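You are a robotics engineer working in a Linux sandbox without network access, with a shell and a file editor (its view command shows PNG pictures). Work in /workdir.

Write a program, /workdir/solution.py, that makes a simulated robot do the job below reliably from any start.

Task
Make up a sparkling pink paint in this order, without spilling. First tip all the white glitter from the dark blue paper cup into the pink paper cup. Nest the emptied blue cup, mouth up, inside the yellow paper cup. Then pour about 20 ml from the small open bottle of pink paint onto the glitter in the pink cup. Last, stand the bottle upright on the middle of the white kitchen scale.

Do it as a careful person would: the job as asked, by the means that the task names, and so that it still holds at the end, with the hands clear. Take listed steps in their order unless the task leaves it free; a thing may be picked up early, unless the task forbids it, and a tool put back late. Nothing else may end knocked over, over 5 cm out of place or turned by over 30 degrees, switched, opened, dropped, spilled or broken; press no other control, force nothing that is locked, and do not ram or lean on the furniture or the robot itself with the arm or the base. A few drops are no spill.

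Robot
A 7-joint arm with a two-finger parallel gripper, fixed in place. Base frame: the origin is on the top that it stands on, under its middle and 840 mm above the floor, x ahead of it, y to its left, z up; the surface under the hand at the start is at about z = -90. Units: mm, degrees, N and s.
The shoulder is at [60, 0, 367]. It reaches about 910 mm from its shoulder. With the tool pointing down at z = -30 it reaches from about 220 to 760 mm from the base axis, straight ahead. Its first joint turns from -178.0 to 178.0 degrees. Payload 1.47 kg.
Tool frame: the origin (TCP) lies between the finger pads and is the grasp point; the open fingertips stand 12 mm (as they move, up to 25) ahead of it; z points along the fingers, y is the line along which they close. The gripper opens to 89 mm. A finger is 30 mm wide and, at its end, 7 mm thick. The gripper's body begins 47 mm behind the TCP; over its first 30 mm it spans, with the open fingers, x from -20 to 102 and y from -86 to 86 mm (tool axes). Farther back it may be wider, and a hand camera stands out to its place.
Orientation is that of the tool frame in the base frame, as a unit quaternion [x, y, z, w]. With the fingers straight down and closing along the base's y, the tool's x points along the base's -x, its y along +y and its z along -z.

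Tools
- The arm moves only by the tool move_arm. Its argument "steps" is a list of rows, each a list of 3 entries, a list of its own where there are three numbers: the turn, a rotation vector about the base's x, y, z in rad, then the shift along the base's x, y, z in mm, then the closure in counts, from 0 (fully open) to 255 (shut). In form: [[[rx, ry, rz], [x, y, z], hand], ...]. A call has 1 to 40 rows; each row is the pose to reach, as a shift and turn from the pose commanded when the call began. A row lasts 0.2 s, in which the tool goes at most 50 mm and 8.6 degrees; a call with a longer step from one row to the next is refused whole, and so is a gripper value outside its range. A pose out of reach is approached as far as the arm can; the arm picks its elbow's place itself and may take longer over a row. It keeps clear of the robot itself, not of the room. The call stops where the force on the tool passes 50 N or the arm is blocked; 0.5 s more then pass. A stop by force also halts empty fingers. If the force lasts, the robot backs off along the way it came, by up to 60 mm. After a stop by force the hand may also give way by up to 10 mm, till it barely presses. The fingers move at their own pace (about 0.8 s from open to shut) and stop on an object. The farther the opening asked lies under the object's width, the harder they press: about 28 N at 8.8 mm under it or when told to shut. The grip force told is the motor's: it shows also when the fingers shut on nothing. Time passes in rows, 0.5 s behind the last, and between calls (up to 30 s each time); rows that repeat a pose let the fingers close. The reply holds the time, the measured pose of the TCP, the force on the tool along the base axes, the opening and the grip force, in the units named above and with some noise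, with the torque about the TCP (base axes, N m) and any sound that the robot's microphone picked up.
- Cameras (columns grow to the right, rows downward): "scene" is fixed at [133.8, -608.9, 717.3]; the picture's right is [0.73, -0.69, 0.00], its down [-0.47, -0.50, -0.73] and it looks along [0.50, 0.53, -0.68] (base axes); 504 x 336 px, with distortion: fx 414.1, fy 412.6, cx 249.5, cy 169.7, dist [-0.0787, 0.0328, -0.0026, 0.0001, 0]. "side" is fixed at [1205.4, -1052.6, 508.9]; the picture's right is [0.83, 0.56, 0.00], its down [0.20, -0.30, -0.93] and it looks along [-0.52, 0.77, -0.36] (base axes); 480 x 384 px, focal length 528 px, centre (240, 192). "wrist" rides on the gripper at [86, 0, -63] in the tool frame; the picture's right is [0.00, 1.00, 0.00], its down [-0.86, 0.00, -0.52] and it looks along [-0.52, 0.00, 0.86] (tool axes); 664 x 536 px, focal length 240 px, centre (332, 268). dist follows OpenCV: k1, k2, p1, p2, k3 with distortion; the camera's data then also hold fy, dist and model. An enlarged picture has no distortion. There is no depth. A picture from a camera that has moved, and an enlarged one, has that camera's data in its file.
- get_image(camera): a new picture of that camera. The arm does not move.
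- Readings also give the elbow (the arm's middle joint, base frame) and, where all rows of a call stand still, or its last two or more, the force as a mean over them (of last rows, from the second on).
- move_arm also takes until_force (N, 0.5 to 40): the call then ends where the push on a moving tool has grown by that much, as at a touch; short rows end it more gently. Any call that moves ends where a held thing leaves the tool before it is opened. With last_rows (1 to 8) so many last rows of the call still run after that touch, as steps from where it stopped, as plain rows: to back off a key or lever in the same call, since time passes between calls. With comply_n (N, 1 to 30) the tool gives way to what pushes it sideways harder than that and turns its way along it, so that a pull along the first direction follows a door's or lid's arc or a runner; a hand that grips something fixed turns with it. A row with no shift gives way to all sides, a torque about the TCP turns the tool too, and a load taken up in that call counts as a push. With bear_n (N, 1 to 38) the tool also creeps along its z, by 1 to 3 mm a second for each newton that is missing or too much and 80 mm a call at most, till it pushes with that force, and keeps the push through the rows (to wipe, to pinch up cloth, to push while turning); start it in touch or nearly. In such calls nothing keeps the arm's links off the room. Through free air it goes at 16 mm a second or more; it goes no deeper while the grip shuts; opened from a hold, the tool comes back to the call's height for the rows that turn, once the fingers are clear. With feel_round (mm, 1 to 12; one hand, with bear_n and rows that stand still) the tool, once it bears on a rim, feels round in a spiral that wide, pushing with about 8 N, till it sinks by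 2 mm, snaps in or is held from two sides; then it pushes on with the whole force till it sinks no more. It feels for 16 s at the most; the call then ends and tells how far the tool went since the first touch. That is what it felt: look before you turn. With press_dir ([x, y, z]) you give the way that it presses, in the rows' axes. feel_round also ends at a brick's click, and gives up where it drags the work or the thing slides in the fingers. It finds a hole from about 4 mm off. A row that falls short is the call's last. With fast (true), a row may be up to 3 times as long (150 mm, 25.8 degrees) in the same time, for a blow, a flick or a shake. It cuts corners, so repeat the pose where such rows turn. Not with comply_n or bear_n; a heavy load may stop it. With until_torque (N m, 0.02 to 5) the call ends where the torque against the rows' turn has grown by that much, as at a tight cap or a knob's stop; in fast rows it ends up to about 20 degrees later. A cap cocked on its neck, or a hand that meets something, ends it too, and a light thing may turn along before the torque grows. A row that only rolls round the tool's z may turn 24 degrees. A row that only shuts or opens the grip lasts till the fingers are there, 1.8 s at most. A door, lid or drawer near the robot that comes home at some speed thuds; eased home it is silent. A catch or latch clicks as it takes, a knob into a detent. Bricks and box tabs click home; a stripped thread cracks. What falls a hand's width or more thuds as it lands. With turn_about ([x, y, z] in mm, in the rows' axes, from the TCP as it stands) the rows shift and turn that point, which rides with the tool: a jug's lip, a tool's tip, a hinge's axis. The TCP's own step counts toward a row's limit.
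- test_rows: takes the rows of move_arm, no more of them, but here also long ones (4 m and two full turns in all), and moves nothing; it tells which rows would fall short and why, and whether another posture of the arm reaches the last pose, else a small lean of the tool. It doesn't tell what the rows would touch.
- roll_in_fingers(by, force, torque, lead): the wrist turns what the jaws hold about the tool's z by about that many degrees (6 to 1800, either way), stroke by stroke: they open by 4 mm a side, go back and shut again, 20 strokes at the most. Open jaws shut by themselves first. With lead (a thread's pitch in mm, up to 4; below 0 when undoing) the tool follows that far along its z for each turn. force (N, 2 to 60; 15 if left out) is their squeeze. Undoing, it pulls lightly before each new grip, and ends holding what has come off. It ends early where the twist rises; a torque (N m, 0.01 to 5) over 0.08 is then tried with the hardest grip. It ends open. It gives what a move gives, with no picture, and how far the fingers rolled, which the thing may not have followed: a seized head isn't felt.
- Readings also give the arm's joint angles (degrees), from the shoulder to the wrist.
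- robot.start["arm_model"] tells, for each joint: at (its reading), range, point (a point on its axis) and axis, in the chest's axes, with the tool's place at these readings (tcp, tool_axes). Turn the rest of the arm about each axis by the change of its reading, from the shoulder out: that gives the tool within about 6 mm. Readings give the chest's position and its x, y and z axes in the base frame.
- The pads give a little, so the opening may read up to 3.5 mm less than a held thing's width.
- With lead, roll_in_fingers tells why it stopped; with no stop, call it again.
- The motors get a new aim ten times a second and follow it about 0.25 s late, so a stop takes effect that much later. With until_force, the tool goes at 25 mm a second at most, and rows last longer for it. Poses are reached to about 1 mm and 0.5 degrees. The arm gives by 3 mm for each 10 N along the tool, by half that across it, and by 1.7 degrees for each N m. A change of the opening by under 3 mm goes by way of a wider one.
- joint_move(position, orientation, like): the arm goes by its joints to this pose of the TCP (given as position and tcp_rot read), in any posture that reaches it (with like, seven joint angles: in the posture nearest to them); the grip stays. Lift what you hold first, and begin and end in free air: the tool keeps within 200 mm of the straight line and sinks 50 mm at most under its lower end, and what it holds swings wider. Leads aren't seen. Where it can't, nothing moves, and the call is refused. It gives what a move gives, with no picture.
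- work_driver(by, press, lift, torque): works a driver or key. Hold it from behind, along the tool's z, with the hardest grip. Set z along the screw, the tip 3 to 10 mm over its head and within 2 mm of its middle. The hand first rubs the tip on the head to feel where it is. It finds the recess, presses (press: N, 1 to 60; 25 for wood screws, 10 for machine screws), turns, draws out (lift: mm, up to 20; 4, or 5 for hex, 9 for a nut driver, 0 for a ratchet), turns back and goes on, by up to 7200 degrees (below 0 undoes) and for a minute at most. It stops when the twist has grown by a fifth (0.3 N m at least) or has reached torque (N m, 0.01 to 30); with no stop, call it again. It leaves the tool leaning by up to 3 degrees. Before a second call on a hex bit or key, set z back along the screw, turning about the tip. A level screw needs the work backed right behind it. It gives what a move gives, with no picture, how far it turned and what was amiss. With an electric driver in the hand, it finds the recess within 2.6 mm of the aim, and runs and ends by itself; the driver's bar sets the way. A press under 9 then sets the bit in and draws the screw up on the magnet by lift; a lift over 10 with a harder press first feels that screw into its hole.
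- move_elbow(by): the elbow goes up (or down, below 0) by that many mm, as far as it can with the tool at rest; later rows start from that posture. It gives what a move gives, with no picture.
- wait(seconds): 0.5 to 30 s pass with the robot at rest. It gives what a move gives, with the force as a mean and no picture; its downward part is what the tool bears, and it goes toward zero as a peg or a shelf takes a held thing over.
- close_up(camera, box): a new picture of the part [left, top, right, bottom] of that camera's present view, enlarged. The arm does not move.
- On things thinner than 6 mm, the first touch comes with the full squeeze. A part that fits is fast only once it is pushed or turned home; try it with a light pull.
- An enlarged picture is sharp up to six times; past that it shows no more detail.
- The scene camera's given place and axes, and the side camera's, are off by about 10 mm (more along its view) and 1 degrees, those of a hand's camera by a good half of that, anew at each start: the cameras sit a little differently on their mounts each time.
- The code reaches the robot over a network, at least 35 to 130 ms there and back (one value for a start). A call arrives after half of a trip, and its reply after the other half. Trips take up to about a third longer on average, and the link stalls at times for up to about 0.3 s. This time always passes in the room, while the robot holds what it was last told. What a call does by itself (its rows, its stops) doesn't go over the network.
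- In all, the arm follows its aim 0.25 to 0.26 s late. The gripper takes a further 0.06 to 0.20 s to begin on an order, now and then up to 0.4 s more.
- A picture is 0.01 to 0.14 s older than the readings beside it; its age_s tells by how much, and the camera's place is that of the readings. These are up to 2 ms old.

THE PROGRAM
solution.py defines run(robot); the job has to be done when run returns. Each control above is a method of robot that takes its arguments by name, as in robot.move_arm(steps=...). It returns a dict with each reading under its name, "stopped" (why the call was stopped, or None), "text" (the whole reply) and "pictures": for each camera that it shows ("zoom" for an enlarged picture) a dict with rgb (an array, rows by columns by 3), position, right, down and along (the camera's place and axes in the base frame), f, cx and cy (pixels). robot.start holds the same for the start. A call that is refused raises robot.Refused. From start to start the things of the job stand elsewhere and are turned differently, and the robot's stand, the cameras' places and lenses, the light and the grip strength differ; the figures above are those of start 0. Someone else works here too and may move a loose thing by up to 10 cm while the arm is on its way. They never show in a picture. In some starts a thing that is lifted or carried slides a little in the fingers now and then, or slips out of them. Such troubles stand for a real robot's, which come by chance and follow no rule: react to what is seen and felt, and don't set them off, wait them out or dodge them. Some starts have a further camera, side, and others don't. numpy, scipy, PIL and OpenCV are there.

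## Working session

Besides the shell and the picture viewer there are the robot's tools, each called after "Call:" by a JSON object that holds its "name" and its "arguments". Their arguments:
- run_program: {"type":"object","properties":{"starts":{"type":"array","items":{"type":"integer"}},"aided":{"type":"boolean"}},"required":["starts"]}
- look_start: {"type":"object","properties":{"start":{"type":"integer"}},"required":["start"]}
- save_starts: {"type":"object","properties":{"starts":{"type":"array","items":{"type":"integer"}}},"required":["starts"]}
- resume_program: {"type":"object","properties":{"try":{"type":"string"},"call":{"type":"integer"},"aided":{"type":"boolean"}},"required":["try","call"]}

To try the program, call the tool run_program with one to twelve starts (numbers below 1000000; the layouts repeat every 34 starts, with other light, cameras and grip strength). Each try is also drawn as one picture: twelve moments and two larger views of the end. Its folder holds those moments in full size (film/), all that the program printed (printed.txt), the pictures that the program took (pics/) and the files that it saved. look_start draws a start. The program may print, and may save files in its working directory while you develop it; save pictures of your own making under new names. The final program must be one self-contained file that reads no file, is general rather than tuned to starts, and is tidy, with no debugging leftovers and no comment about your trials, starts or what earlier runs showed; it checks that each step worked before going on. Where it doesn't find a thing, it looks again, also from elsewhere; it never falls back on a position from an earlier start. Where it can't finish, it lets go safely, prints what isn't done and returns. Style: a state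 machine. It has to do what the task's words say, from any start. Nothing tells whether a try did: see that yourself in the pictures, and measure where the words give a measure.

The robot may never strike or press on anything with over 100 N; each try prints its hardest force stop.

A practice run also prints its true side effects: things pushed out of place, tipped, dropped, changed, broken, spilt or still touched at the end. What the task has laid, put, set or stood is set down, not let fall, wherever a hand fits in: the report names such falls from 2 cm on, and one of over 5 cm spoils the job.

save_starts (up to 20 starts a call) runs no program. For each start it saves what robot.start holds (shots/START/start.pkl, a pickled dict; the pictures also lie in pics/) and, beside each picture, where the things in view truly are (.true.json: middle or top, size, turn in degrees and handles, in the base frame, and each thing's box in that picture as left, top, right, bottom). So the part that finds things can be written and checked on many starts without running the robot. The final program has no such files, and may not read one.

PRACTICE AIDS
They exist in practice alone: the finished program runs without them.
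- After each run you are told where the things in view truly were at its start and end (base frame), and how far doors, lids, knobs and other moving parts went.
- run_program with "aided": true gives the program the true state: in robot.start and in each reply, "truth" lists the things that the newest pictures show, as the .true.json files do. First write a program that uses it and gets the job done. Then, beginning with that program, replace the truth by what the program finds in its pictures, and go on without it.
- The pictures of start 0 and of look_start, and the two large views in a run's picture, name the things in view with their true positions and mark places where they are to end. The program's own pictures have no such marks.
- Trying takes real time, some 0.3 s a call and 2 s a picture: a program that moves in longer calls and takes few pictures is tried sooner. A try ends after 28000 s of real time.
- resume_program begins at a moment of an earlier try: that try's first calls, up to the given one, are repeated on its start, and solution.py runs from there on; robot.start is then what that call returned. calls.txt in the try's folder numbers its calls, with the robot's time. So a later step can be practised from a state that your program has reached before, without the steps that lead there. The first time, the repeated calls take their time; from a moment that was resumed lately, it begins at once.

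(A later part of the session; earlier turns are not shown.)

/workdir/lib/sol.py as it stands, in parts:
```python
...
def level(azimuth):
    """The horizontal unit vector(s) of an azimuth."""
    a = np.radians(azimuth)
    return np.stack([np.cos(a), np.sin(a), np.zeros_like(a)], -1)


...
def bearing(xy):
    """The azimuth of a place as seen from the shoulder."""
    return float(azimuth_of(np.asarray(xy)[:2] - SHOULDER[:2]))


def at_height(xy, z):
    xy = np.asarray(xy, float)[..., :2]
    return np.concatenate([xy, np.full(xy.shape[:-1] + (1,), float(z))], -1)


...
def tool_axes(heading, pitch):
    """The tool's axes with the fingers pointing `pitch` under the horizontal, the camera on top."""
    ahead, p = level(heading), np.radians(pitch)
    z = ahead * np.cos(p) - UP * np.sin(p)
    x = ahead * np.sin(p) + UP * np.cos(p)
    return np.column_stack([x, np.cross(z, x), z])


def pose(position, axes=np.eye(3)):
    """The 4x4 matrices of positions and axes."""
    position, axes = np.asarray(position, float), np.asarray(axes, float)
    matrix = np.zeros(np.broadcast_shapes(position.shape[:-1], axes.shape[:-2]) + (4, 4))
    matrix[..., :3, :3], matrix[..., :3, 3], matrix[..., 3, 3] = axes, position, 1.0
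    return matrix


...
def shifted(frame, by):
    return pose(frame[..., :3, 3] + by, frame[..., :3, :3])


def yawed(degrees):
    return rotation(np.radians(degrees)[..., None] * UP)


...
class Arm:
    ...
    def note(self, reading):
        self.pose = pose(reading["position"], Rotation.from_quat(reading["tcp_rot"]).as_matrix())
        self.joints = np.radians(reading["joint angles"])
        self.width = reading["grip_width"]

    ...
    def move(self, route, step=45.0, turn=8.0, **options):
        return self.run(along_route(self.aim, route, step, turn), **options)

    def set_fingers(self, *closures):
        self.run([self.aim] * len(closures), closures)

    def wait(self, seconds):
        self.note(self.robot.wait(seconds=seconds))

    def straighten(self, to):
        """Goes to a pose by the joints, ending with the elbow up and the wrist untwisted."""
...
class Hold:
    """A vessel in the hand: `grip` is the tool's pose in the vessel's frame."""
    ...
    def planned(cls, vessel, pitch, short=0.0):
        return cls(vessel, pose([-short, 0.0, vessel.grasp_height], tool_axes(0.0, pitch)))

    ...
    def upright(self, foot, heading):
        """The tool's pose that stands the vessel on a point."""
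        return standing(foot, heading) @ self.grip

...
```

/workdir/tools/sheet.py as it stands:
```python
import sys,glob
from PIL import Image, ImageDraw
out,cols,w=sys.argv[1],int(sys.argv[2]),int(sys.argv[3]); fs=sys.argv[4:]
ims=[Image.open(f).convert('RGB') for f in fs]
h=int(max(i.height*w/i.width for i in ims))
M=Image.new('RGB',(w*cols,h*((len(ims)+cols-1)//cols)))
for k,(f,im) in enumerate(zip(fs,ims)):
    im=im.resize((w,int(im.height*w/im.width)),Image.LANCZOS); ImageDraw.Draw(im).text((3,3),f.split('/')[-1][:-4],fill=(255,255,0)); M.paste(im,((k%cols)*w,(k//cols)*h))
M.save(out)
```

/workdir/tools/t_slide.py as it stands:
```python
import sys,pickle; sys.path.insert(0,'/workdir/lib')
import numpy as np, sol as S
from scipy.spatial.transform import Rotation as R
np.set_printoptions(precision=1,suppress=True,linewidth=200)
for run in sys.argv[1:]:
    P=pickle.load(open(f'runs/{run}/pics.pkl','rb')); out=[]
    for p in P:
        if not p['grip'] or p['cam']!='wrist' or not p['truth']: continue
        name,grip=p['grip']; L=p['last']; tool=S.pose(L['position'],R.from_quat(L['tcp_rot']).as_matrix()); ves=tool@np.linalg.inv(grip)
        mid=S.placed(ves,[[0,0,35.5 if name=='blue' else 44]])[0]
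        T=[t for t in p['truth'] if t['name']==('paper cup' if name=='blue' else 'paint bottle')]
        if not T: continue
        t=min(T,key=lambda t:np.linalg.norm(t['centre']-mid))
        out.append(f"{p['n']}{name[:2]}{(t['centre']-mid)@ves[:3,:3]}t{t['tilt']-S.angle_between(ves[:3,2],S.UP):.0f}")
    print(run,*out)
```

```bash
cd /workdir; d=runs/020_start7; python3 tools/sheet.py view/s.png 3 664 $d/p028.jpg $d/p033.jpg $d/p036.jpg $d/p042.jpg $d/p067.jpg $d/p072.jpg $d/p079.jpg $d/p084.jpg $d/p097.jpg; python3 tools/t_slide.py 020_start{1,2,3,4,7,9} 011_start{0,5,6}
```

```text
020_start1 28bl[ 2.  -0.4  0.6]t1 30bl[ 2.7 -1.2  1. ]t-0 33bl[ 2.7 -1.4  0.3]t-0 36bl[ 2.4 -1.3  1.4]t0 39bl[ 2.6 -1.2  0.7]t1 41bl[ 1.9 -0.6  0.4]t1 43bl[ 3.1 -1.1  0.6]t1 68bo[-0.5 -0.4  0.3]t-0 70bo[-0.2 -0.2  0.6]t-0 73bo[-0.5 -0.3  0.3]t-0 76bo[-0.  -0.   0.3]t0 80bo[-0.2 -0.4  0.5]t-0 83bo[ 0.1 -0.5  0.8]t-0 85bo[-0.9 -0.1 -0.1]t-0
020_start2 28bl[-0.6 -0.1  1.6]t-0 30bl[-0.5 -0.6  2.6]t-0 33bl[-0.4 -0.7  1.5]t0 36bl[-0.7 -0.   1.7]t-0 39bl[-0.3  0.4  1.7]t-0 41bl[-0.9 -0.4  1.6]t-0 43bl[-0.2  0.1  0.9]t1 68bo[-0.7  0.1  2. ]t-0 70bo[-0.2  0.8  1. ]t-0 73bo[ 0.3 -0.1  1.4]t-0 76bo[-0.5 -0.7  0.8]t0 80bo[-0.1  0.5  1.1]t-0 83bo[-0.5 -0.1  0.7]t-0 85bo[0.  0.5 0.6]t-0
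020_start3 28bl[ 1.7 -0.5  0.2]t-0 30bl[ 1.  -0.5  0.1]t-0 33bl[2.2 0.1 0.3]t0 36bl[ 1.9 -0.1 -0.6]t0 38bl[ 2.   1.1 -0.9]t-0 40bl[ 1.6  0.1 -0.6]t-0 42bl[ 1.7  0.3 -0.6]t-0 67bo[ 0.3  0.5 -0.6]t-0 69bo[-0.5  0.5 -0.2]t-0 72bo[ 0.6  0.  -0.5]t0 75bo[ 0.3  0.  -0.6]t0 79bo[ 0.2  1.3 -0.5]t-0 82bo[-0.1  1.1 -0.9]t-0 84bo[ 0.5  0.  -1.2]t-0
020_start4 28bl[ 1.6  0.  -0.1]t-0 30bl[1.8 0.1 0.5]t-0 33bl[1.8 0.5 0.2]t0 36bl[ 2.1  0.5 -0. ]t-0 39bl[ 2.3 -0.3  0.2]t-0 41bl[2.2 0.6 0.7]t-0 43bl[1.7 0.2 0.2]t-0 68bo[ 0.5 -0.2  0.2]t-0 70bo[ 0.8 -0.4  0.1]t-0 73bo[ 0.4 -0.6 -0.3]t0 76bo[ 0.2 -0.5  0.2]t0 80bo[ 0.6 -0.5  0.3]t-0 83bo[ 0.7 -0.2 -0.3]t-0 85bo[0.9 0.  0.1]t-0
020_start7 28bl[ 0.9 -1.4  0.5]t-0 30bl[ 0.8 -1.4 -0.3]t-0 33bl[ 2.  -1.3  0.4]t0 36bl[ 1.4 -1.5 -0.2]t-1 38bl[ 1.5 -0.9 -0.3]t2 40bl[ 1.5 -1.1 -0.6]t2 42bl[ 1.7 -1.7  0.2]t2 67bo[ 0.  -0.4 -0.2]t-0 69bo[0.1 0.2 0.2]t-0 72bo[0.4 0.2 0. ]t-1 75bo[-0.1 -0.   0.3]t-0 79bo[-0.7 -0.7 -0.9]t-0 82bo[-1.   0.2 -1.1]t-0 84bo[-2.6  0.3 -0.6]t4
020_start9 28bl[ 1.9 -0.9 -0.7]t-0 30bl[ 0.9 -1.3 -0.2]t-0 33bl[ 1.7 -1.  -0.8]t-0 36bl[ 1.3 -1.4 -0.6]t-0 39bl[ 1.8 -0.9 -0.5]t-0 41bl[ 1.4 -0.7 -0.5]t-0 43bl[ 1.3 -1.4 -0.3]t-0 68bo[-0.6  0.9 -0.8]t-0 70bo[-0.4 -0.2 -0.8]t-0 73bo[-1.   0.4 -1.2]t-0 76bo[-1.5  0.3 -1.1]t0 80bo[-0.4  1.5 -1.3]t-0 83bo[-0.8 -0.2 -0.8]t-0 85bo[-0.6  0.4 -0.8]t-0
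011_start0 28bl[ 0.6 -0.   0.8]t1 30bl[ 1.3 -0.2  0.5]t1 33bl[0.9 0.4 0.3]t-1 36bl[1.  0.1 0.2]t-1 39bl[ 0.7 -0.   0.3]t1 41bl[1.1 0.1 0.5]t1 43bl[ 1.5 -0.1 -0.1]t1 68bo[ 0.5  0.3 -0.1]t0 70bo[ 0.8 -0.1 -0.3]t-0 73bo[-0.1 -0.2 -0.7]t-0 76bo[0.4 0.1 0.1]t-0 80bo[0.6 0.2 0.1]t-0 83bo[ 0.4  0.3 -0.8]t-0 85bo[ 0.1 -0.8 -0.5]t-0
011_start5 28bl[ 0.5  1.4 -0.5]t-0 30bl[ 0.3  0.3 -0.5]t-0 33bl[-0.5  0.6 -0.1]t-1 36bl[ 1.4  0.3 -0.1]t-4 39bl[ 2.6 -0.3 -0.2]t7 41bl[ 2.1 -0.9 -0. ]t7 43bl[2.3 0.1 0.5]t7 68bo[-0.7  0.1 -0.5]t-0 70bo[-0.9  0.9 -1. ]t-0 73bo[-1.2  0.5 -0.6]t0 76bo[-0.6  0.3 -1.2]t-0 80bo[-1.2  1.1 -1.1]t-0 83bo[-0.4  0.5 -1.1]t-0 85bo[-1.1 -0.1 -1.2]t-0
011_start6 28bl[1.2 0.1 0.1]t-0 30bl[ 0.9 -0.8 -0.7]t-0 33bl[ 1.6 -0.3  0.3]t-0 36bl[ 1.2 -0.3 -0.4]t0 39bl[ 1.3 -0.1  0.2]t-0 41bl[ 1.2  0.1 -0.3]t-0 43bl[ 1.2 -0.3 -0.2]t-0 68bo[-0.3 -1.2 -0.3]t0 70bo[-1.  -1.4 -0.5]t-0 73bo[-0.6 -0.9 -0.8]t-0 76bo[-0.7 -1.8 -0.4]t0 80bo[-0.3 -0.9 -0.5]t-0 83bo[-0.8 -0.5 -1.1]t-0 85bo[-0.2 -0.4 -0.9]t-0
```

View /workdir/view/s.png

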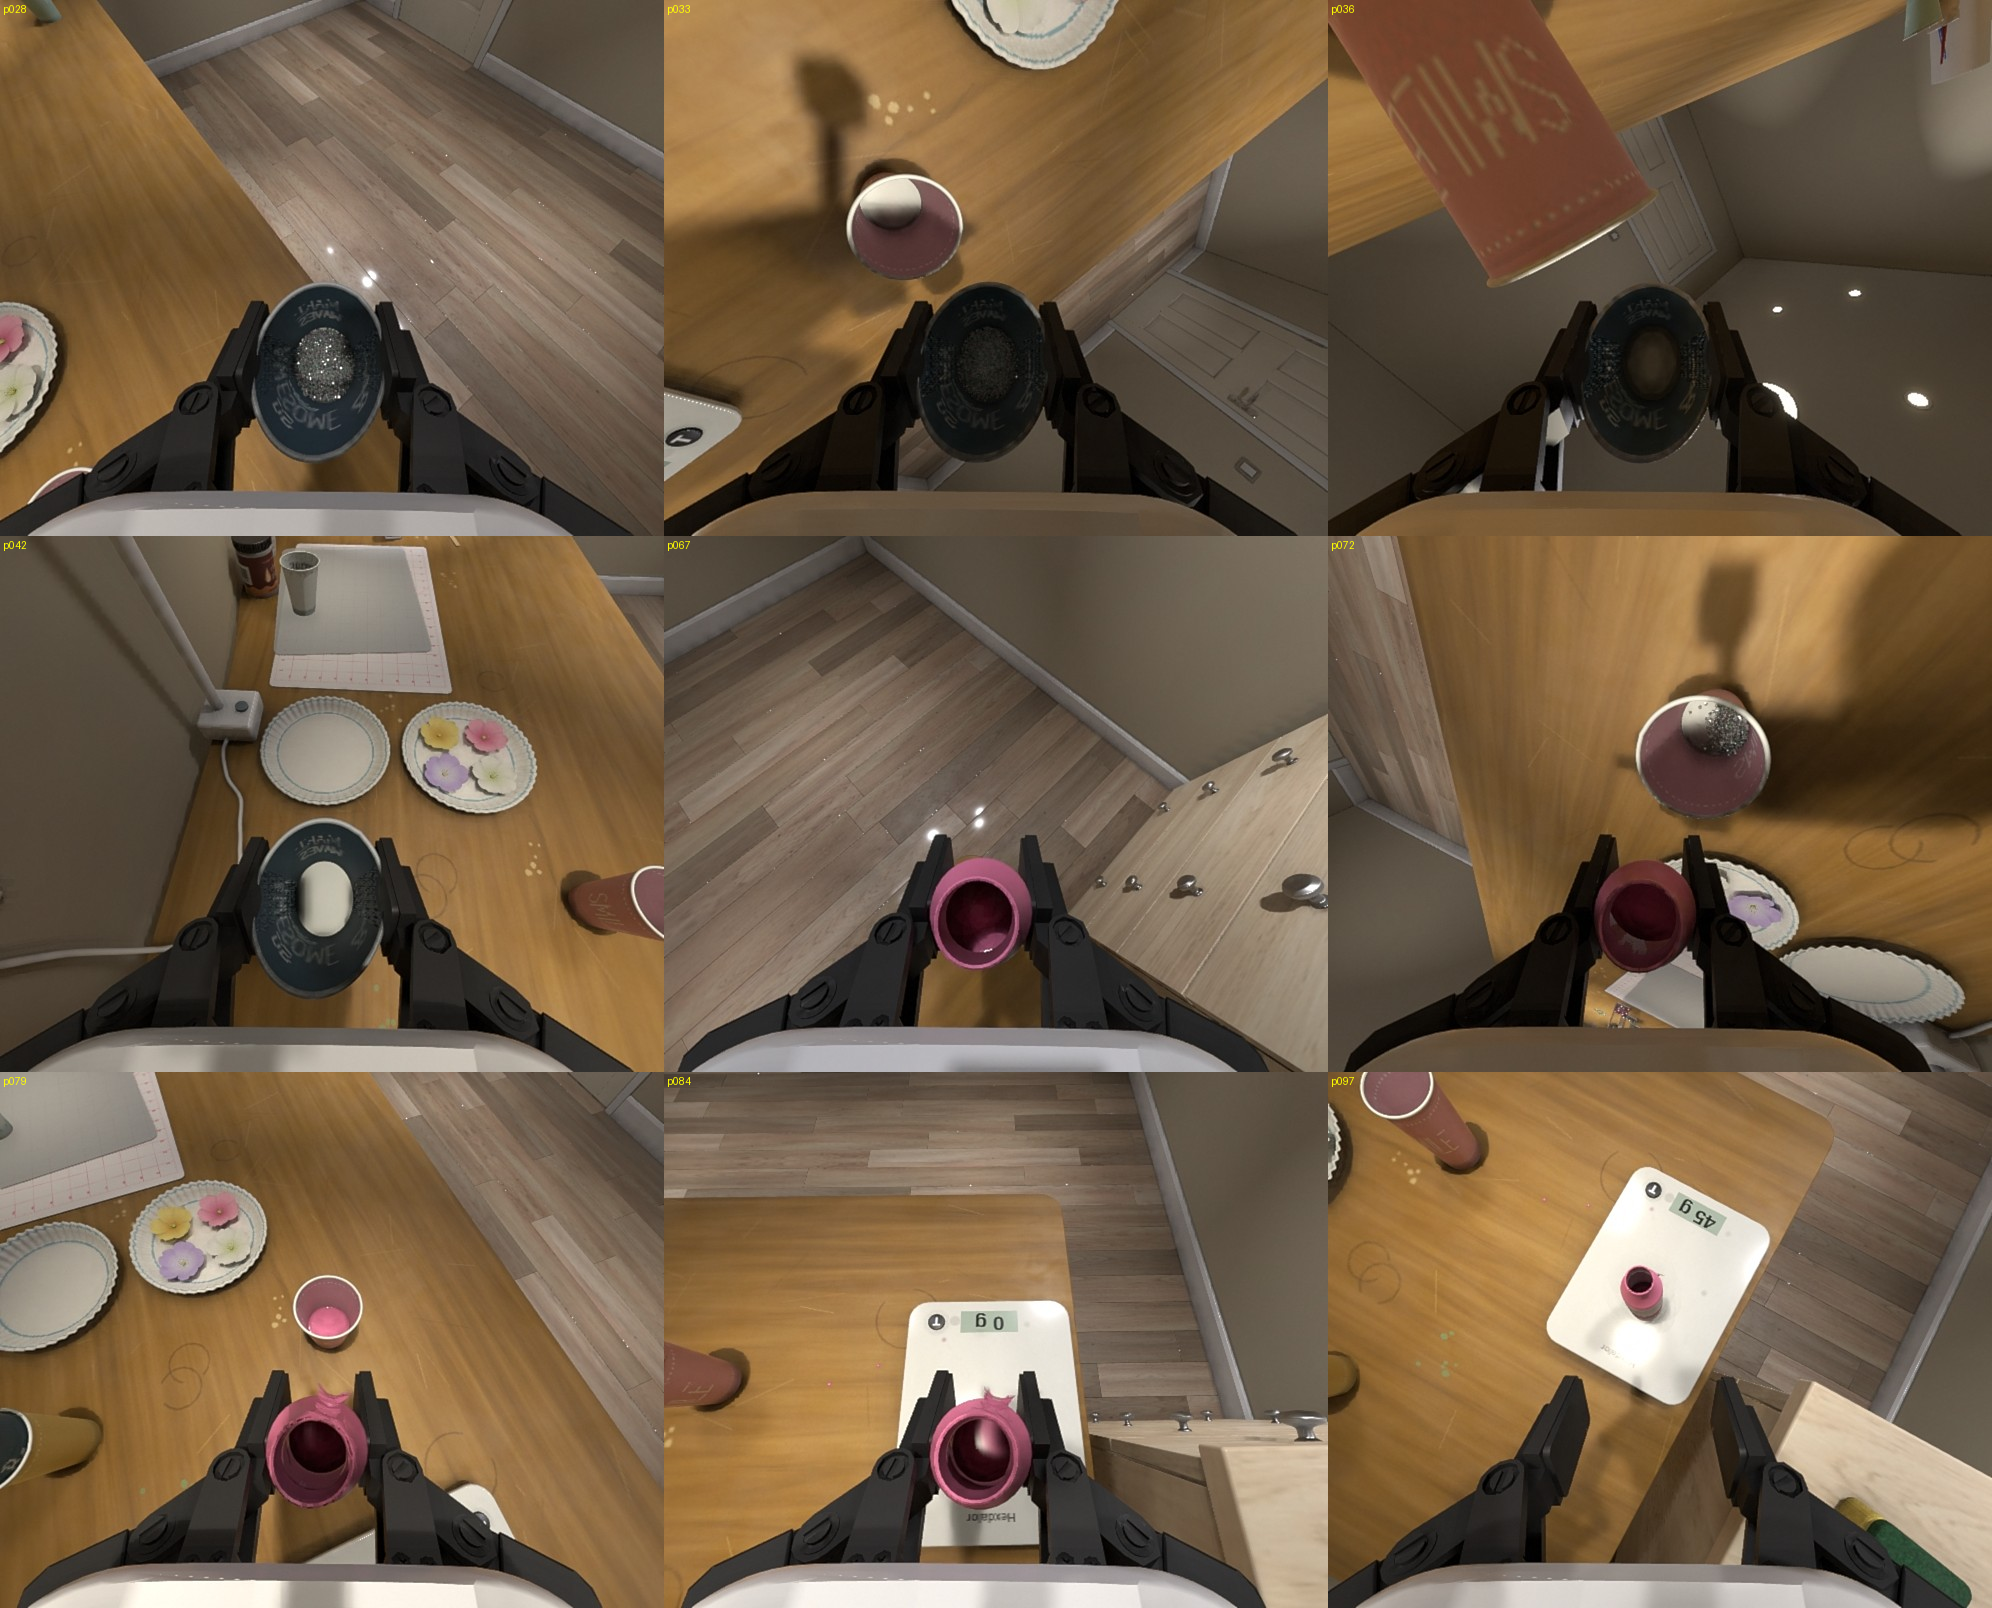

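```bash
cd /workdir; cat solution.py; ls runs; for d in runs/021_start*; do echo == $d; cut -c1-230 $d/printed.txt | head -14; done | head -90; sed -n '/^ 19 /,/^ 31 /p' runs/020_start1/log.txt | cut -c1-220
```

```text
import sys; sys.path.insert(0,'/workdir/lib')
import numpy as np, sol as S
def run(robot):
    arm=S.Arm(robot); f=open('log.txt','w')
    T=robot.start['truth']; cups=[t['centre'] for t in T if t['name']=='paper cup']
    az=S.bearing(cups[0])
    arm.move([S.pose(S.at_height(S.SHOULDER+480*S.level(az),300),S.yawed(az-S.bearing(arm.aim[:3,3]))@arm.aim[:3,:3])])
    arm.straighten(S.pose(S.at_height(S.SHOULDER+560*S.level(az),200),S.tool_axes(az,45)))
    def fmt(r): return ('.' if 53.3<r['grip_width']<55.8 and r['grasp_force']<4 else f"({r['grip_width']}/{r['grasp_force']})")+(' HEARD '+r['heard'] if 'heard' in r else '')+(' STOP' if r['stopped'] else '')
    def cup(r,ci): return [t for t in r['truth'] if t['name']=='paper cup'][ci]
    for ci in (0,1,2):
        r=robot.wait(seconds=0.5)
        for k in range(3):
            c=cup(r,ci)['centre']; az=S.bearing(c); hold=S.Hold.planned(S.CUP,(32,40,48)[ci],0)
            tool=hold.upright(S.at_height(c,-90),az)
            arm.move([S.shifted(tool@S.pose([0,0,-70]),80*S.UP),tool@S.pose([0,0,-70]),tool],step=30)
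            r=robot.wait(seconds=0.5)
            if cup(r,ci)['centre']==c: break
            print('moved',c,cup(r,ci)['centre'],file=f)
        for rep in range(10):
            count=101
            tool=hold.upright(S.at_height(cup(r,ci)['centre'],-90),az); arm.move([tool]); t0=robot.wait(seconds=0.5)['t']
            r=robot.move_arm(steps=[[[0,0,0],[0,0,0],count]]); out=['%.1f '%(r['t']-t0),fmt(r)]
            for k in range(11): r=robot.wait(seconds=0.5); out.append(fmt(r))
            out.append(f" {r['grip_width']}/{r['grasp_force']} | ")
            r=robot.move_arm(steps=[[[0,0,0],[0,0,z],count] for z in (5,10)]); out.append(fmt(r))
            for k in range(3):
                if r['stopped']: break
                r=robot.move_arm(steps=[[[0,0,0],[10*np.sin(a),8*np.sin(2*a),20*np.sin(a/2)],count] for a in np.linspace(0,2*np.pi,11)[1:]]); out.append(fmt(r))
            print(ci,''.join(out),r['grip_width'],cup(r,ci)['centre'][2],file=f,flush=True)
            r=robot.move_arm(steps=[[[0,0,0],[0,0,-9],count],[[0,0,0],[0,0,-9],0]]); arm.note(r); arm.aim=arm.pose
        arm.move([tool@S.pose([0,0,-70]),S.shifted(tool@S.pose([0,0,-70]),80*S.UP)])
003_start0
004_start6
005_start6
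006_start6
007_start6
008_start0
008_start1
008_start10
008_start11
008_start13
008_start2
008_start3
008_start4
008_start5
008_start7
008_start8
008_start9
009_start0
009_start6
010_start0
011_start0
011_start5
011_start6
011_start9
012_start6
012_start9
013_start40
013_start6
014_start40
014_start6
015_start6
015_start74
016_start6
017_start40
017_start6
018_start108
018_start6
018_start74
019_start40
019_start6
019_start74
020_start1
020_start2
020_start3
020_start4
020_start7
020_start9
021_start1
021_start6
== runs/021_start1
== runs/021_start6
 19 take_cup/take                move6 t=39.1 p=[246.4, -444.4, 20.1] F=[-0.3, -0.4, 0.4] w=88.7 g=0.1 q=[-34, 60, -5, 117, 83, -43, -3]  
 20 take_cup/take/stays          PIC wrist
      [update] blue[ 223.1 -492.8  -90.4]
 21 take_cup/take                move5 t=40.9 p=[224.4, -492.6, -26.2] F=[0.7, 0.0, 0.0] w=88.7 g=0.1 q=[-37, 70, -9, 106, 78, -39, -2]  
 22 take_cup/take/stays          PIC wrist
      [update] blue[ 222.7 -492.6  -90.4]
 23 take_cup/take                move1 t=41.8 p=[222.1, -491.9, -26.4] F=[-0.4, -0.3, -0.2] w=88.7 g=0.0 q=[-38, 70, -9, 107, 77, -39, -2]  
 24 take_cup/take/set_fingers    move1 t=43.9 p=[222.4, -491.9, -24.9] F=[0.8, 1.9, 3.7] w=45.7 g=17.8 q=[-37, 70, -9, 107, 77, -40, -1]  {'heard': 'crack'}
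        truth: cup[222, -493, -54, 0]
 25 take_cup/take/wait           wait t=46.5 p=[221.5, -492.2, -26.0] F=[0.0, 0.7, -0.2] w=48.1 g=0.8 q=[-38, 70, -9, 107, 78, -39, -2]  
        truth: cup[221, -494, -54, 0]
 26 take_cup/take                move3 t=47.7 p=[221.5, -491.9, -11.0] F=[0.1, 0.1, 0.2] w=48.2 g=2.6 q=[-37, 68, -9, 109, 78, -39, -3]  
        truth: cup[221, -494, -39, 0]
 27 take_cup/take                move6 t=49.5 p=[222.0, -490.0, 93.3] F=[-0.3, -0.7, 0.3] w=48.2 g=2.5 q=[-37, 50, -9, 118, 87, -39, -18]  
        truth: cup[221, -492, 65, 1]
 28 take_cup/take                PIC wrist
      [costs] best 0.0 of 23/33 
 29 tip_glitter/locate/look      move8 t=52.0 p=[339.8, -458.9, 78.9] F=[0.2, -0.4, -0.1] w=48.2 g=2.8 q=[-56, 46, -3, 138, 0, -51, 2]  
        truth: cup[341, -461, 51, 0]
 30 tip_glitter/locate/look      PIC wrist
      [update] pink[ 404.8 -565.1  -90.4] yellow[ 579.3 -357.4  -90.4]
      [costs] best 0.7 of 30/264 [-89.  20.  40.   0.]
 31 tip_glitter                  move3 t=54.0 p=[368.7, -542.7, 73.8] F=[0.8, 0.4, 0.2] w=48.2 g=2.4 q=[-68, 52, 0, 118, -23, -39, 5]  
```

```bash
cd /workdir; for d in runs/021_start*; do echo == $d; cut -c1-200 $d/log.txt; done; cat runs/016_start6/log.txt | cut -c1-250 | head -40
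```

```text
== runs/021_start1
0 2.5 . STOP(59.7/2.7).......... 53.8/1.4 | .... 53.8 -45.0
0 1.6 ............ 54.4/1.8 | .... 54.4 -44.0
0 2.8 (62.6/1.8) STOP........... 54.4/1.1 | .... 54.4 -44.0
0 2.2 . STOP........... 54.1/1.1 | .... 54.1 -45.0
0 2.6 . STOP(67.0/0.1).......... 54.1/1.9 | .... 54.1 -44.0
0 1.4 (52.2/2.5)(52.2/2.7)(52.2/2.6)(52.2/2.5)(52.2/2.1)(52.2/3.1)(52.2/2.5)(52.2/2.5)(52.2/1.8)(52.2/2.2)(52.2/1.9)(52.2/2.9) 52.2/2.9 | (52.2/2.7)(52.2/2.8)(52.2/3.0)(52.2/2.2) 52.2 -46.0
0 1.2 (53.3/3.5)(52.2/2.1)(52.2/2.1)(52.2/2.0)(52.2/1.8)(52.2/1.9)(52.2/2.5)(52.2/2.2)(52.2/2.2)(52.2/2.5)(52.2/2.5)(52.2/2.0) 52.2/2.0 | (52.2/2.0)(52.2/2.5)(52.2/1.5)(52.2/2.0) 52.2 -44.0
0 1.4 (52.5/2.6)(52.5/1.5)(52.5/2.1)(52.5/2.2)(52.5/2.5)(52.5/2.2)(52.5/2.4)(52.5/2.2)(52.5/2.2)(52.5/2.1)(52.5/2.2)(52.5/2.0) 52.5/2.0 | (52.5/2.4)(52.5/2.1)(52.5/2.4)(52.5/2.4) 52.5 -45.0
0 2.2 . STOP........... 54.1/1.8 | .... 54.1 -45.0
0 1.4 (52.0/2.6)(52.0/2.3)(52.0/2.7)(52.0/2.6)(52.0/2.3)(52.0/2.7)(52.0/2.0)(52.0/2.4)(52.0/2.0)(52.0/2.6)(52.0/2.8)(52.0/2.5) 52.0/2.5 | (52.0/2.4)(52.0/2.3)(52.0/2.7)(52.0/2.0) 52.0 -44.0
1 1.2 (53.2/5.7)(52.7/3.1)(52.7/3.1)(52.7/2.9)(52.7/2.7)(52.7/3.0)(52.7/2.5)(52.7/2.7)(52.7/2.8)(52.7/2.7)(52.7/3.4)(52.7/3.2) 52.7/3.2 | (52.7/2.9)(52.7/3.0)(52.7/2.6)(52.7/2.9) 52.7 -46.0
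1 1.4 (52.7/4.6)(52.3/2.6)(52.3/3.2)(52.3/3.2)(52.3/3.5)(52.3/2.8)(52.3/3.1)(52.3/3.3)(52.3/3.2)(52.3/3.2)(52.3/3.0)(52.3/3.1) 52.3/3.1 | (52.2/2.8)(52.5/2.5)(52.1/2.5)(52.1/2.5) 52.1 -44.0
1 1.4 (52.5/4.6)(52.0/2.7)(52.0/4.1)(52.0/2.9)(52.0/3.1)(52.0/3.1)(52.0/3.2)(52.0/2.6)(52.0/3.1)(52.0/3.0)(52.0/3.2)(52.0/2.7) 52.0/2.7 | (52.0/2.7)(52.0/2.7)(52.0/2.4)(52.0/2.8) 52.0 -45.0
1 1.6 (50.8/15.0)........... 55.0/1.1 | . STOP 55.0 -54.0
1 2.2 (56.5/6.2) STOP(66.1/0.0).......... 53.6/2.4 | .... 53.6 -44.0
1 2.3 . STOP(57.1/8.6)(52.7/2.8)(52.7/2.2)(52.7/2.5)(52.7/2.4)(52.7/2.0)(52.7/2.9)(52.7/2.1)(52.7/2.1)(52.7/3.0)(52.7/2.3) 52.7/2.3 | (52.7/2.3)(52.7/2.7)(52.7/2.1)(52.7/1.7) 52.7 -44.0
1 2.1 (56.5/0.0) STOP........... 54.3/2.0 | .... 53.9 -45.0
1 1.4 (52.3/3.0)(52.0/2.9)(52.0/2.7)(52.0/3.0)(52.0/2.4)(52.0/3.3)(52.0/2.9)(52.0/2.9)(52.0/2.8)(52.0/2.9)(52.0/3.1)(52.0/2.7) 52.0/2.7 | (52.0/2.7)(52.0/2.6)(52.0/2.5)(52.0/2.8) 52.0 -45.0
1 1.4 (52.2/4.6)(52.0/3.4)(52.0/3.4)(52.0/3.3)(52.0/3.1)(52.0/3.5)(52.0/4.0)(52.0/3.4)(52.0/2.9)(52.0/3.2)(52.0/3.1)(52.0/3.3) 52.0/3.3 | (52.0/3.3)(52.0/2.5)(52.0/2.8)(52.0/2.8) 52.0 -45.0
1 2.2 (55.8/4.2) STOP(67.6/0.1)(49.0/13.0)......... 53.7/2.2 | .... 53.7 -45.0
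2 2.5 (55.6/4.9) STOP(49.5/0.7)(54.1/6.4)(55.2/4.4)........ 54.0/1.7 | .... 54.0 -45.0
2 1.5 (49.7/12.4)(50.5/14.2)(54.1/5.4)(55.1/8.3)(55.2/7.1)(52.8/2.1)(52.8/2.1)(52.8/2.1)(52.8/1.9)(52.8/2.2)(52.8/2.3)(52.8/1.7) 52.8/1.7 | (52.8/1.9)(52.8/2.2)(52.8/2.0)(52.8/1.4) 52.8 -45.0
2 1.4 ............ 54.3/1.2 | .... 54.3 -44.0
2 2.2 (56.0/5.2) STOP........... 53.9/1.5 | .... 53.9 -44.0
2 1.4 (52.5/3.5)(51.7/2.6)(52.3/2.5)(52.3/2.5)(52.3/2.9)(52.0/2.6)(52.0/2.7)(52.0/2.8)(52.0/2.8)(52.0/2.6)(52.0/2.2)(52.0/2.2) 52.0/2.2 | (52.0/2.4)(52.0/2.2)(52.0/2.2)(52.0/2.3) 52.0 -45.0
2 1.4 (52.6/4.2)(52.2/2.4)(52.2/2.2)(52.2/2.3)(52.2/3.0)(52.2/3.0)(52.2/2.4)(52.2/2.2)(52.2/2.9)(52.2/2.3)(52.2/2.1)(52.2/2.6) 52.2/2.6 | (52.2/2.4)(52.2/2.2)(52.2/2.3)(52.2/2.4) 52.2 -44.0
2 1.4 (52.4/15.3)(52.8/12.1).(68.8/0.0).......(53.2/0.9) 53.2/0.9 | (53.2/2.1)(53.2/2.2)(53.2/1.7)(53.2/1.7) 53.2 -45.0
2 1.2 (53.7/5.0)(52.3/2.4)(52.3/1.8)(52.3/2.1)(52.3/2.2)(52.3/2.4)(52.3/2.2)(52.3/2.1)(52.3/2.0)(52.3/2.5)(52.3/2.2)(52.3/1.8) 52.3/1.8 | (52.3/1.8)(52.3/1.8)(52.3/1.9)(52.3/2.0) 52.3 -45.0
2 2.4 . STOP........... 54.0/0.9 | .... 54.0 -44.0
2 1.6 (50.9/14.5)........... 54.3/1.4 | . STOP 54.3 -54.0
== runs/021_start6
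0 1.2 ............ 54.5/1.9 | .... 54.5 -44.0
0 1.2 .(52.8/18.2)(56.4/7.9)......... 54.4/1.6 | .... 54.4 -45.0
0 1.1 ............ 54.4/1.9 | .... 54.4 -45.0
0 1.6 ............ 54.6/1.7 | .... 54.6 -44.0
0 1.3 ............ 54.3/2.3 | .... 54.3 -44.0
0 1.3 .(57.0/7.6).......... 54.2/1.8 | .... 54.2 -46.0
0 1.3 ............ 54.2/1.3 | .... 54.2 -45.0
0 1.4 ............ 54.1/2.2 | .... 54.1 -44.0
0 1.2 ............ 54.4/1.5 | .... 54.4 -45.0
0 1.3 ............ 54.4/1.6 | . STOP 54.4 -54.0
1 1.2 .(52.6/1.1)(52.8/2.7)(52.8/2.0)(52.8/2.4)(52.8/2.2)(52.8/2.6)(52.8/2.7)(52.8/2.8)(52.8/2.5)(52.8/2.7)(52.8/2.4) 52.8/2.4 | (52.8/2.5)(52.8/2.3)(52.8/3.0)(52.8/2.4) 52.8 -45.0
1 1.2 ............ 54.4/1.8 | .... 54.4 -45.0
1 2.4 . STOP........... 54.3/1.4 | .... 54.3 -44.0
1 1.2 ............ 54.5/1.6 | . STOP 54.5 -54.0
1 1.2 ............ 54.5/1.2 | .... 54.5 -43.0
1 1.2 ............ 54.4/1.5 | .... 54.4 -44.0
1 1.6 (54.7/7.1)........... 54.4/1.9 | .... 54.4 -45.0
1 1.4 ............ 54.4/1.7 | . STOP 54.4 -53.0
1 2.3 (67.9/0.1) STOP........... 54.0/1.5 | .... 54.0 -45.0
1 1.2 ............ 54.0/2.2 | .... 54.0 -44.0
2 1.4 .(56.5/6.4).......... 54.8/1.5 | .... 54.8 -45.0
2 1.5 (54.7/4.2)........... 54.5/1.5 | .... 54.5 -44.0
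2 2.2 ............ 54.3/1.0 | .... 54.3 -44.0
2 1.4 .(67.7/1.7).......... 54.5/2.6 | .... 54.5 -45.0
2 1.2 ............ 54.3/1.0 | .... 54.3 -43.0
2 1.5 ............ 54.2/1.2 | .... 54.2 -44.0
2 1.3 .(62.0/2.3)(51.7/17.9).(68.4/0.3)....... 54.4/1.5 | .... 54.4 -43.0
2 1.3 ............ 54.2/1.1 | .... 54.2 -45.0
2 1.6 (54.3/8.8)(57.6/10.5).......... 54.4/1.1 | .... 54.4 -43.0
2 1.2 .(66.9/1.9).......... 54.0/1.6 | .... 54.0 -45.0cat: runs/016_start6/log.txt: No such file or directory
```

```bash
cd /workdir; for d in runs/01[2-5]_start6 runs/01[78]_start6; do echo == $d; ls $d; cut -c1-260 $d/log.txt | head -14; done
```

```text
== runs/012_start6
calls.txt
film
film.png
log.txt
pics
printed.txt
solution.py
[[82], [92], [102]] 2.9s 60.4/0.3/-0.2 56.7/1.2/0.4 53.9/3.3/2.0 | 53.9/2.4/0.8 53.9/2.6/1.0 53.9/1.8/1.4 53.9/2.7/2.4 [724.0, -169.0, -54.0] 0
[[100]] 0.9s 54.9/3.7/1.6 | 54.4/2.6/1.5 54.4/1.7/1.8 54.4/2.6/1.1 54.4/2.0/1.2 [724.0, -169.0, -54.0] 0
[[82], [94], [106]] 3.7s 60.6/0.2/0.3 57.8/3.8/0.7 52.5/3.9/2.3 | 52.2/4.0/2.8 52.2/3.5/2.8 52.2/3.5/2.2 52.2/3.9/2.6 [726.0, -169.0, -54.0] 0
[[86], [106]] 2.5s 59.3/0.7/0.6 52.5/3.1/1.5 | 53.1/2.8/1.0 53.1/2.9/0.7 52.7/3.2/-0.3 52.7/2.7/-0.1 [726.0, -169.0, -54.0] 0
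[[106]] 1.5s 53.2/3.7/1.2 | 53.2/2.6/2.1 53.2/3.5/1.7 53.2/3.2/2.7 53.2/2.7/1.4 [727.0, -169.0, -54.0] 0
[[82], [92], [102], [112]] 3.8s 60.7/0.1/0.3 51.2/10.6/1.0 54.6/4.9/0.1 50.8/4.9/1.1 | 51.9/6.3/0.7 50.8/3.1/2.2 50.8/2.8/2.1 50.8/3.2/1.0 [729.0, -169.0, -54.0] 0
[[82, 92, 102, 110]] 1.6s 50.9/3.7/2.5 | 50.4/2.8/2.8 50.4/2.9/2.4 50.4/2.8/2.4 50.4/2.5/2.6 [729.0, -169.0, -54.0] 0
[[82], [92], [102]] 3.1s 60.1/0.1/0.1 57.2/0.9/0.4 53.1/2.4/1.5 | 53.1/1.8/1.2 53.1/1.9/1.3 53.1/1.5/0.3 53.1/1.5/0.3 [730.0, -169.0, -54.0] 0
[[100]] 1.2s 54.2/1.9/0.4 | 54.2/1.6/0.2 54.2/1.1/0.8 54.2/1.3/-0.4 54.2/1.0/1.5 [730.0, -170.0, -54.0] 0
[[82], [94], [106]] 3.9s 60.2/0.0/0.1 56.5/0.5/0.0 53.3/2.7/1.3 | 52.7/1.5/0.9 52.7/1.9/-0.4 52.7/1.3/0.0 52.7/1.6/0.9 [730.0, -170.0, -54.0] 0
[[86], [106]] 3.2s 59.1/0.0/0.7 52.9/1.5/0.4 | 52.9/1.5/0.8 52.9/2.0/0.3 52.9/1.6/0.2 52.9/1.7/-0.2 [731.0, -170.0, -54.0] 0
[[106]] 1.1s 52.7/2.7/1.3 | 52.7/1.7/1.8 52.7/1.4/0.7 52.7/1.5/1.9 52.7/1.9/1.1 [732.0, -170.0, -54.0] 0
[[82], [92], [102], [112]] 4.1s 60.0/0.1/0.2 57.3/0.6/-0.1 53.3/2.3/1.3 50.3/3.3/2.5 | 50.3/2.8/2.0 50.3/2.7/1.7 50.3/3.0/2.0 50.3/2.9/2.8 [732.0, -170.0, -54.0] 0
[[82, 92, 102, 110]] 1.8s 50.8/3.0/2.6 | 50.8/3.0/1.7 50.8/2.6/1.7 50.8/2.4/2.1 50.8/2.2/1.0 [732.0, -170.0, -54.0] 0
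== runs/013_start6
calls.txt
film
film.png
log.txt
pics
printed.txt
solution.py
air 60-100 | 0.9s 53.9/0.1 | 1.1s 53.8/0.0 | 1.1s 54.0/0.1 | 1.1s 54.1/0.0 | 1.2s 53.8/0.1 | 1.0s 54.2/0.1 | 1.0s 54.0/0.1 | 1.4s 54.0/0.0 | 1.2s 53.8/0.0 | 1.1s 53.9/0.1 | 1.1s 54.0/0.0 | 1.1s 54.2/0.0 | 1.1s 53.9/0.0 | 1.1s 54.0/0.1 | 1.0s 54.1/0.0 | 1.0s 54
air 82-92 | 1.3s 56.9/0.1 | 1.3s 56.9/0.1 | 1.3s 56.6/0.0 | 1.2s 56.9/0.1 | 1.3s 56.7/0.0 | 1.2s 56.9/0.0 | 1.3s 56.7/0.0 | 1.3s 56.6/0.0 | 1.3s 56.5/0.1 | 1.4s 56.9/0.0 | 1.2s 57.0/0.2 | 1.2s 56.7/0.1 | 1.3s 57.0/0.0 | 1.2s 56.9/0.0 | 1.2s 56.8/0.1 | 1.3s 56.
air moving 60-100 | 1.3s 54.1/0.1 | 1.2s 53.7/0.0 | 1.2s 53.9/0.0 | 1.3s 54.0/0.0 | 1.3s 53.6/0.1 | 1.3s 53.7/0.1 | 1.3s 53.8/0.0 | 1.2s 53.4/0.1 | 1.2s 53.4/0.0 | 1.3s 53.6/0.0 | 1.3s 53.7/0.1 | 1.3s 53.4/0.0 | 1.3s 53.9/0.0 | 1.2s 53.7/0.1 | 1.2s 53.7/0.0
air moving 82-92 | 1.3s 56.7/0.1 | 1.3s 56.8/0.1 | 1.3s 57.1/0.2 | 1.3s 57.3/0.0 | 1.3s 57.2/0.0 | 1.2s 57.1/0.2 | 1.2s 57.0/0.1 | 1.3s 57.2/0.0 | 1.3s 57.1/0.0 | 1.2s 57.3/0.0 | 1.3s 57.1/0.0 | 1.3s 57.3/0.0 | 1.4s 57.0/0.0 | 1.2s 57.1/0.1 | 1.3s 57.1/0.0
0 1.2s 55.1/2.9 55.0/2.0 55.0/2.0 [723.0, -168.0, -54.0]
0 1.0s 55.2/3.1 54.8/2.1 54.8/2.2 [723.0, -169.0, -54.0]
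0 1.7s 54.4/3.1 53.9/2.2 53.9/2.1 [724.0, -169.0, -54.0]
0 1.0s 55.0/2.5 55.0/1.4 55.0/1.8 [724.0, -169.0, -54.0]
0 1.2s 54.9/2.8 54.3/1.7 54.7/2.3 [725.0, -170.0, -54.0]
0 1.3s 55.2/2.0 54.7/1.1 62.3/2.1 [725.0, -170.0, -54.0]
0 1.4s 55.4/2.4 54.6/1.2 54.6/1.3 [727.0, -170.0, -54.0]
0 0.9s 54.7/2.9 54.7/1.7 54.7/1.8 [728.0, -170.0, -54.0]
0 1.6s 54.0/2.8 54.4/1.7 54.4/2.2 [728.0, -171.0, -54.0]
0 1.2s 55.0/1.7 55.0/2.1 55.0/2.6 [729.0, -170.0, -54.0]
== runs/014_start6
calls.txt
film
film.png
log.txt
pics
printed.txt
solution.py
0 100 54.7/1.7 z-47 54.7/1.6 54.7/1.9 54.7/2.6 54.7/1.4 54.7/1.4 54.7/1.6 54.7/1.6 54.7/1.8 54.7/1.6 54.7/1.5 z-47
0 105 53.4/2.8 z-48 53.4/2.8 53.4/1.7 53.4/1.9 53.4/2.5 53.4/2.4 53.4/2.3 53.4/2.4 53.4/2.4 53.4/2.1 53.4/2.4 z-48
0 110 51.9/3.5 z-48 51.9/3.4 51.9/3.7 51.9/3.3 51.9/3.2 51.9/3.5 51.9/3.1 51.9/2.7 51.9/2.9 51.9/3.2 51.9/3.4 z-47
0 100 54.7/1.7 z-48 54.7/1.5 54.7/1.0 54.7/1.5 54.7/1.6 54.7/1.7 54.7/1.6 54.7/1.3 54.7/1.6 54.7/1.3 54.7/1.7 z-48
0 105 53.3/1.4 STOP z-54 53.7/2.5 53.7/2.1 53.7/1.8 53.7/1.9 53.7/1.6 53.7/2.5 53.7/3.0 53.7/2.3 53.7/1.8 53.7/1.8 z-54
0 110 51.6/2.9 z-48 51.6/3.6 51.6/2.7 51.6/3.1 51.6/3.5 51.6/3.6 51.6/3.0 51.6/3.8 51.6/3.6 51.6/2.8 51.6/2.9 z-47
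0 100 57.4/8.5 STOP z-54 54.8/1.8 54.8/1.7 54.8/1.3 54.8/2.2 54.8/1.5 54.8/1.8 54.3/0.9 54.9/1.7 54.9/1.3 54.8/1.4 z-54
0 105 53.5/2.1 z-48 53.2/2.3 53.2/1.5 53.2/2.1 53.2/2.0 53.2/1.9 53.2/1.5 53.2/2.1 53.2/2.5 53.2/2.5 53.2/1.8 z-48
0 110 51.1/3.2 z-48 51.1/4.0 51.1/3.5 51.1/2.7 51.1/3.5 51.1/3.4 51.1/3.1 51.1/3.4 51.1/2.9 51.1/3.3 51.1/3.3 z-48
1 100 54.9/1.3 z-47 54.9/2.0 54.9/1.4 54.9/1.5 54.9/1.8 54.9/1.6 54.9/1.8 54.9/1.9 54.9/1.4 54.9/1.5 54.9/1.5 z-48
1 105 53.8/2.7 z-47 53.8/2.5 53.1/2.4 53.1/2.2 53.1/2.2 53.1/2.8 53.1/2.4 53.1/1.7 53.1/1.7 53.1/2.3 53.1/2.2 z-47
1 110 51.8/2.7 z-49 51.8/3.3 51.8/3.3 51.8/2.7 51.8/3.1 51.8/3.4 51.8/3.6 51.8/3.0 51.8/3.0 51.8/3.7 51.8/3.0 z-49
1 100 54.5/1.3 z-46 54.5/1.3 54.5/1.3 54.5/1.6 54.5/1.2 54.5/1.2 54.5/1.7 54.5/1.0 54.5/1.2 54.5/1.0 54.5/1.4 z-46
1 105 53.5/3.8 STOP z-54 53.2/2.4 53.2/2.3 53.2/2.2 53.2/2.1 53.2/2.0 53.2/2.9 53.2/2.0 53.2/2.1 53.2/2.2 53.2/2.3 z-54
== runs/015_start6
calls.txt
film
film.png
log.txt
pics
printed.txt
solution.py
A 0 2.2s 57.5/0.6 (z-47, below tcp 28) 0.9s 52.8/3.0 (z-48, below tcp 29)
B 0 2.2s 58.1/4.4 STOP (z-54, below tcp 36)
C 0 2.2s 58.6/0.7 STOP (z-54, below tcp 36)
D 0 1.6s 54.6/1.9 (z-45, below tcp 28) 0.7s 54.6/1.2 (z-45, below tcp 28)
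A 0 2.1s 57.1/0.8 (z-48, below tcp 28) 1.4s 53.3/2.6 (z-49, below tcp 29)
B 0 1.8s 57.3/0.5 (z-47, below tcp 28) 1.5s 52.8/2.2 (z-48, below tcp 29)
C 0 1.4s 58.2/1.2 (z-47, below tcp 29) 1.5s 65.7/0.2 (z-54, below tcp 36)
D 0 1.6s 54.6/1.8 (z-45, below tcp 28) 0.7s 54.6/1.6 (z-46, below tcp 28)
A 0 2.1s 55.4/1.2 (z-48, below tcp 28) 1.0s 52.9/2.5 (z-49, below tcp 29)
B 0 1.8s 56.9/0.6 (z-45, below tcp 27) 0.9s 53.1/2.7 (z-46, below tcp 28)
C 0 1.4s 58.6/0.4 (z-47, below tcp 28) 0.9s 51.4/15.5 (z-49, below tcp 30)
D 0 2.1s 53.8/3.1 (z-46, below tcp 28) 0.7s 55.7/3.5 STOP (z-54, below tcp 36)
A 0 2.1s 57.2/0.3 (z-46, below tcp 26) 2.0s 54.5/5.0 STOP (z-54, below tcp 34)
B 0 2.0s 57.5/0.7 STOP (z-54, below tcp 34)
== runs/017_start6
calls.txt
film
film.png
log.txt
pics
printed.txt
solution.py
0 112 1.2s 52.1/4.8 51.5/4.0 51.7/4.4 51.7/4.0
0 116 1.2s 50.7/6.1 50.7/4.8 50.7/4.9 50.7/4.8
0 120 1.1s 49.9/7.5 49.7/5.6 49.7/6.1 49.7/5.7
0 124 1.2s 49.3/7.7 47.6/7.0 47.6/6.7 47.6/6.5
0 128 1.1s 47.6/8.2 47.1/6.9 47.1/6.5 47.1/6.6
0 132 1.1s 47.0/10.7 45.7/7.4 45.7/7.0 45.7/7.6
0 136 1.2s 45.9/10.3 44.3/7.7 HEARD crack 44.3/8.2 44.3/7.5
1 112 1.2s 51.6/4.3 51.6/3.5 51.6/4.0 51.6/4.0
1 116 1.1s 50.9/5.4 50.9/4.7 50.9/4.6 50.9/4.9
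1 120 1.2s 49.6/5.7 49.6/5.8 49.6/5.5 49.6/4.9
1 124 1.1s 48.8/7.5 48.0/7.1 48.0/6.4 48.0/6.7
1 128 1.2s 46.9/7.2 46.9/6.8 46.9/7.0 46.9/6.9
1 132 1.1s 46.4/9.5 45.6/7.5 45.6/7.1 45.6/7.6
1 136 1.2s 45.3/8.7 44.2/8.1 HEARD crack 44.2/8.2 44.2/8.0
== runs/018_start6
calls.txt
film
film.png
log.txt
pics
printed.txt
solution.py
0 1.2 50.4/7.0 0.9 49.3/5.5 49.3/5.0 -47.0
0 1.2 49.7/7.2 1.0 49.6/5.3 49.6/5.8 -47.0
0 1.4 49.9/6.5 0.9 49.9/5.9 49.9/5.5 -47.0
0 1.6 50.1/7.1 0.9 49.5/5.4 49.5/5.7 -48.0
0 1.4 50.2/6.8 0.9 49.4/4.8 49.4/5.2 -47.0
0 1.9 50.2/5.4 1.0 49.7/5.0 49.7/5.7 -47.0
0 1.2 50.5/7.6 1.0 49.6/5.7 49.6/5.0 -48.0
0 1.2 49.9/7.3 0.9 49.4/4.9 49.4/5.4 -47.0
0 1.2 50.2/7.8 0.9 49.4/5.4 49.4/5.0 -48.0
0 1.2 50.1/6.9 0.9 49.8/5.1 49.8/4.7 -47.0
0 1.4 49.9/5.6 0.9 49.8/5.5 49.8/4.9 -48.0
0 1.2 50.1/6.5 0.9 49.7/4.8 49.7/5.4 -47.0
0 1.4 50.2/5.4 0.9 49.4/5.3 49.4/6.1 -47.0
0 1.4 49.4/6.1 0.9 49.4/5.4 49.4/4.7 -47.0
```

```bash
cd /workdir; nproc; free -g | head -2; cat > solution.py <<'EOF'
import sys; sys.path.insert(0,'/workdir/lib')
import numpy as np, sol as S
def run(robot):
    arm=S.Arm(robot); f=open('log.txt','w')
    T=robot.start['truth']; cups=[t['centre'] for t in T if t['name']=='paper cup']
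    az=S.bearing(cups[0])
    arm.move([S.pose(S.at_height(S.SHOULDER+480*S.level(az),300),S.yawed(az-S.bearing(arm.aim[:3,3]))@arm.aim[:3,:3])])
    arm.straighten(S.pose(S.at_height(S.SHOULDER+560*S.level(az),200),S.tool_axes(az,45)))
    def fmt(r): return f"{r['grip_width']}/{r['grasp_force']:.0f}"+(' HEARD '+r['heard'] if 'heard' in r else '')+('S' if r['stopped'] else '')
    def cup(r,ci): return [t for t in r['truth'] if t['name']=='paper cup'][ci]
    for ci in (0,1,2):
        r=robot.wait(seconds=0.5)
        c=cup(r,ci)['centre']
        if not 450<np.hypot(c[0]-60,c[1])<770: continue
        for k in range(3):
            c=cup(r,ci)['centre']; az=S.bearing(c); hold=S.Hold.planned(S.CUP,(36,42,48)[ci],0)
            tool=hold.upright(S.at_height(c,-90),az)
            arm.move([S.shifted(tool@S.pose([0,0,-70]),80*S.UP),tool@S.pose([0,0,-70]),tool],step=30)
            r=robot.wait(seconds=0.5)
            if cup(r,ci)['centre']==c: break
            print('moved',c,cup(r,ci)['centre'],file=f)
        for rep in range(8):
            count=(104,107)[rep%2]
            tool=hold.upright(S.at_height(cup(r,ci)['centre'],-90),az); arm.move([tool])
            r=robot.move_arm(steps=[[[0,0,0],[0,0,0],count]]); out=[fmt(r)]; ws=[r['grip_width']]
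            while len(ws)<10 and (len(ws)<3 or np.ptp(ws[-3:])>0.45):
                r=robot.wait(seconds=0.5); out.append(fmt(r)); ws.append(r['grip_width'])
            out.append("|")
            r=robot.move_arm(steps=[[[0,0,0],[0,0,z],count] for z in range(5,41,5)]); out.append(fmt(r))
            if not r['stopped']:
                r=robot.move_arm(steps=[[[0,0,0],[10*np.sin(a),8*np.sin(2*a),40*np.sin(a/2)],count] for a in np.linspace(0,2*np.pi,11)[1:]]); out.append(fmt(r))
            print(ci,count,*out,'z',cup(r,ci)['centre'][2],r['position'][2],'tilt',cup(r,ci).get('tilt'),file=f,flush=True)
            arm.note(r); arm.aim=arm.pose; arm.closure=count
            if r['stopped']:
                arm.set_fingers(0)
                if cup(robot.wait(seconds=0.5),ci).get('tilt',0)>10: break
            else:
                robot.move_arm(steps=[[[0,0,0],[0,0,-z],count] for z in (15,30,38)]+[[[0,0,0],[0,0,-38],0]])
            r=robot.wait(seconds=0.5); arm.note(r); arm.aim=arm.pose; arm.closure=0
        arm.move([tool@S.pose([0,0,-70]),S.shifted(tool@S.pose([0,0,-70]),80*S.UP)])
EOF
```

```text
2
               total        used        free      shared  buff/cache   available
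Mem:               3           0           3           0           0           3
```

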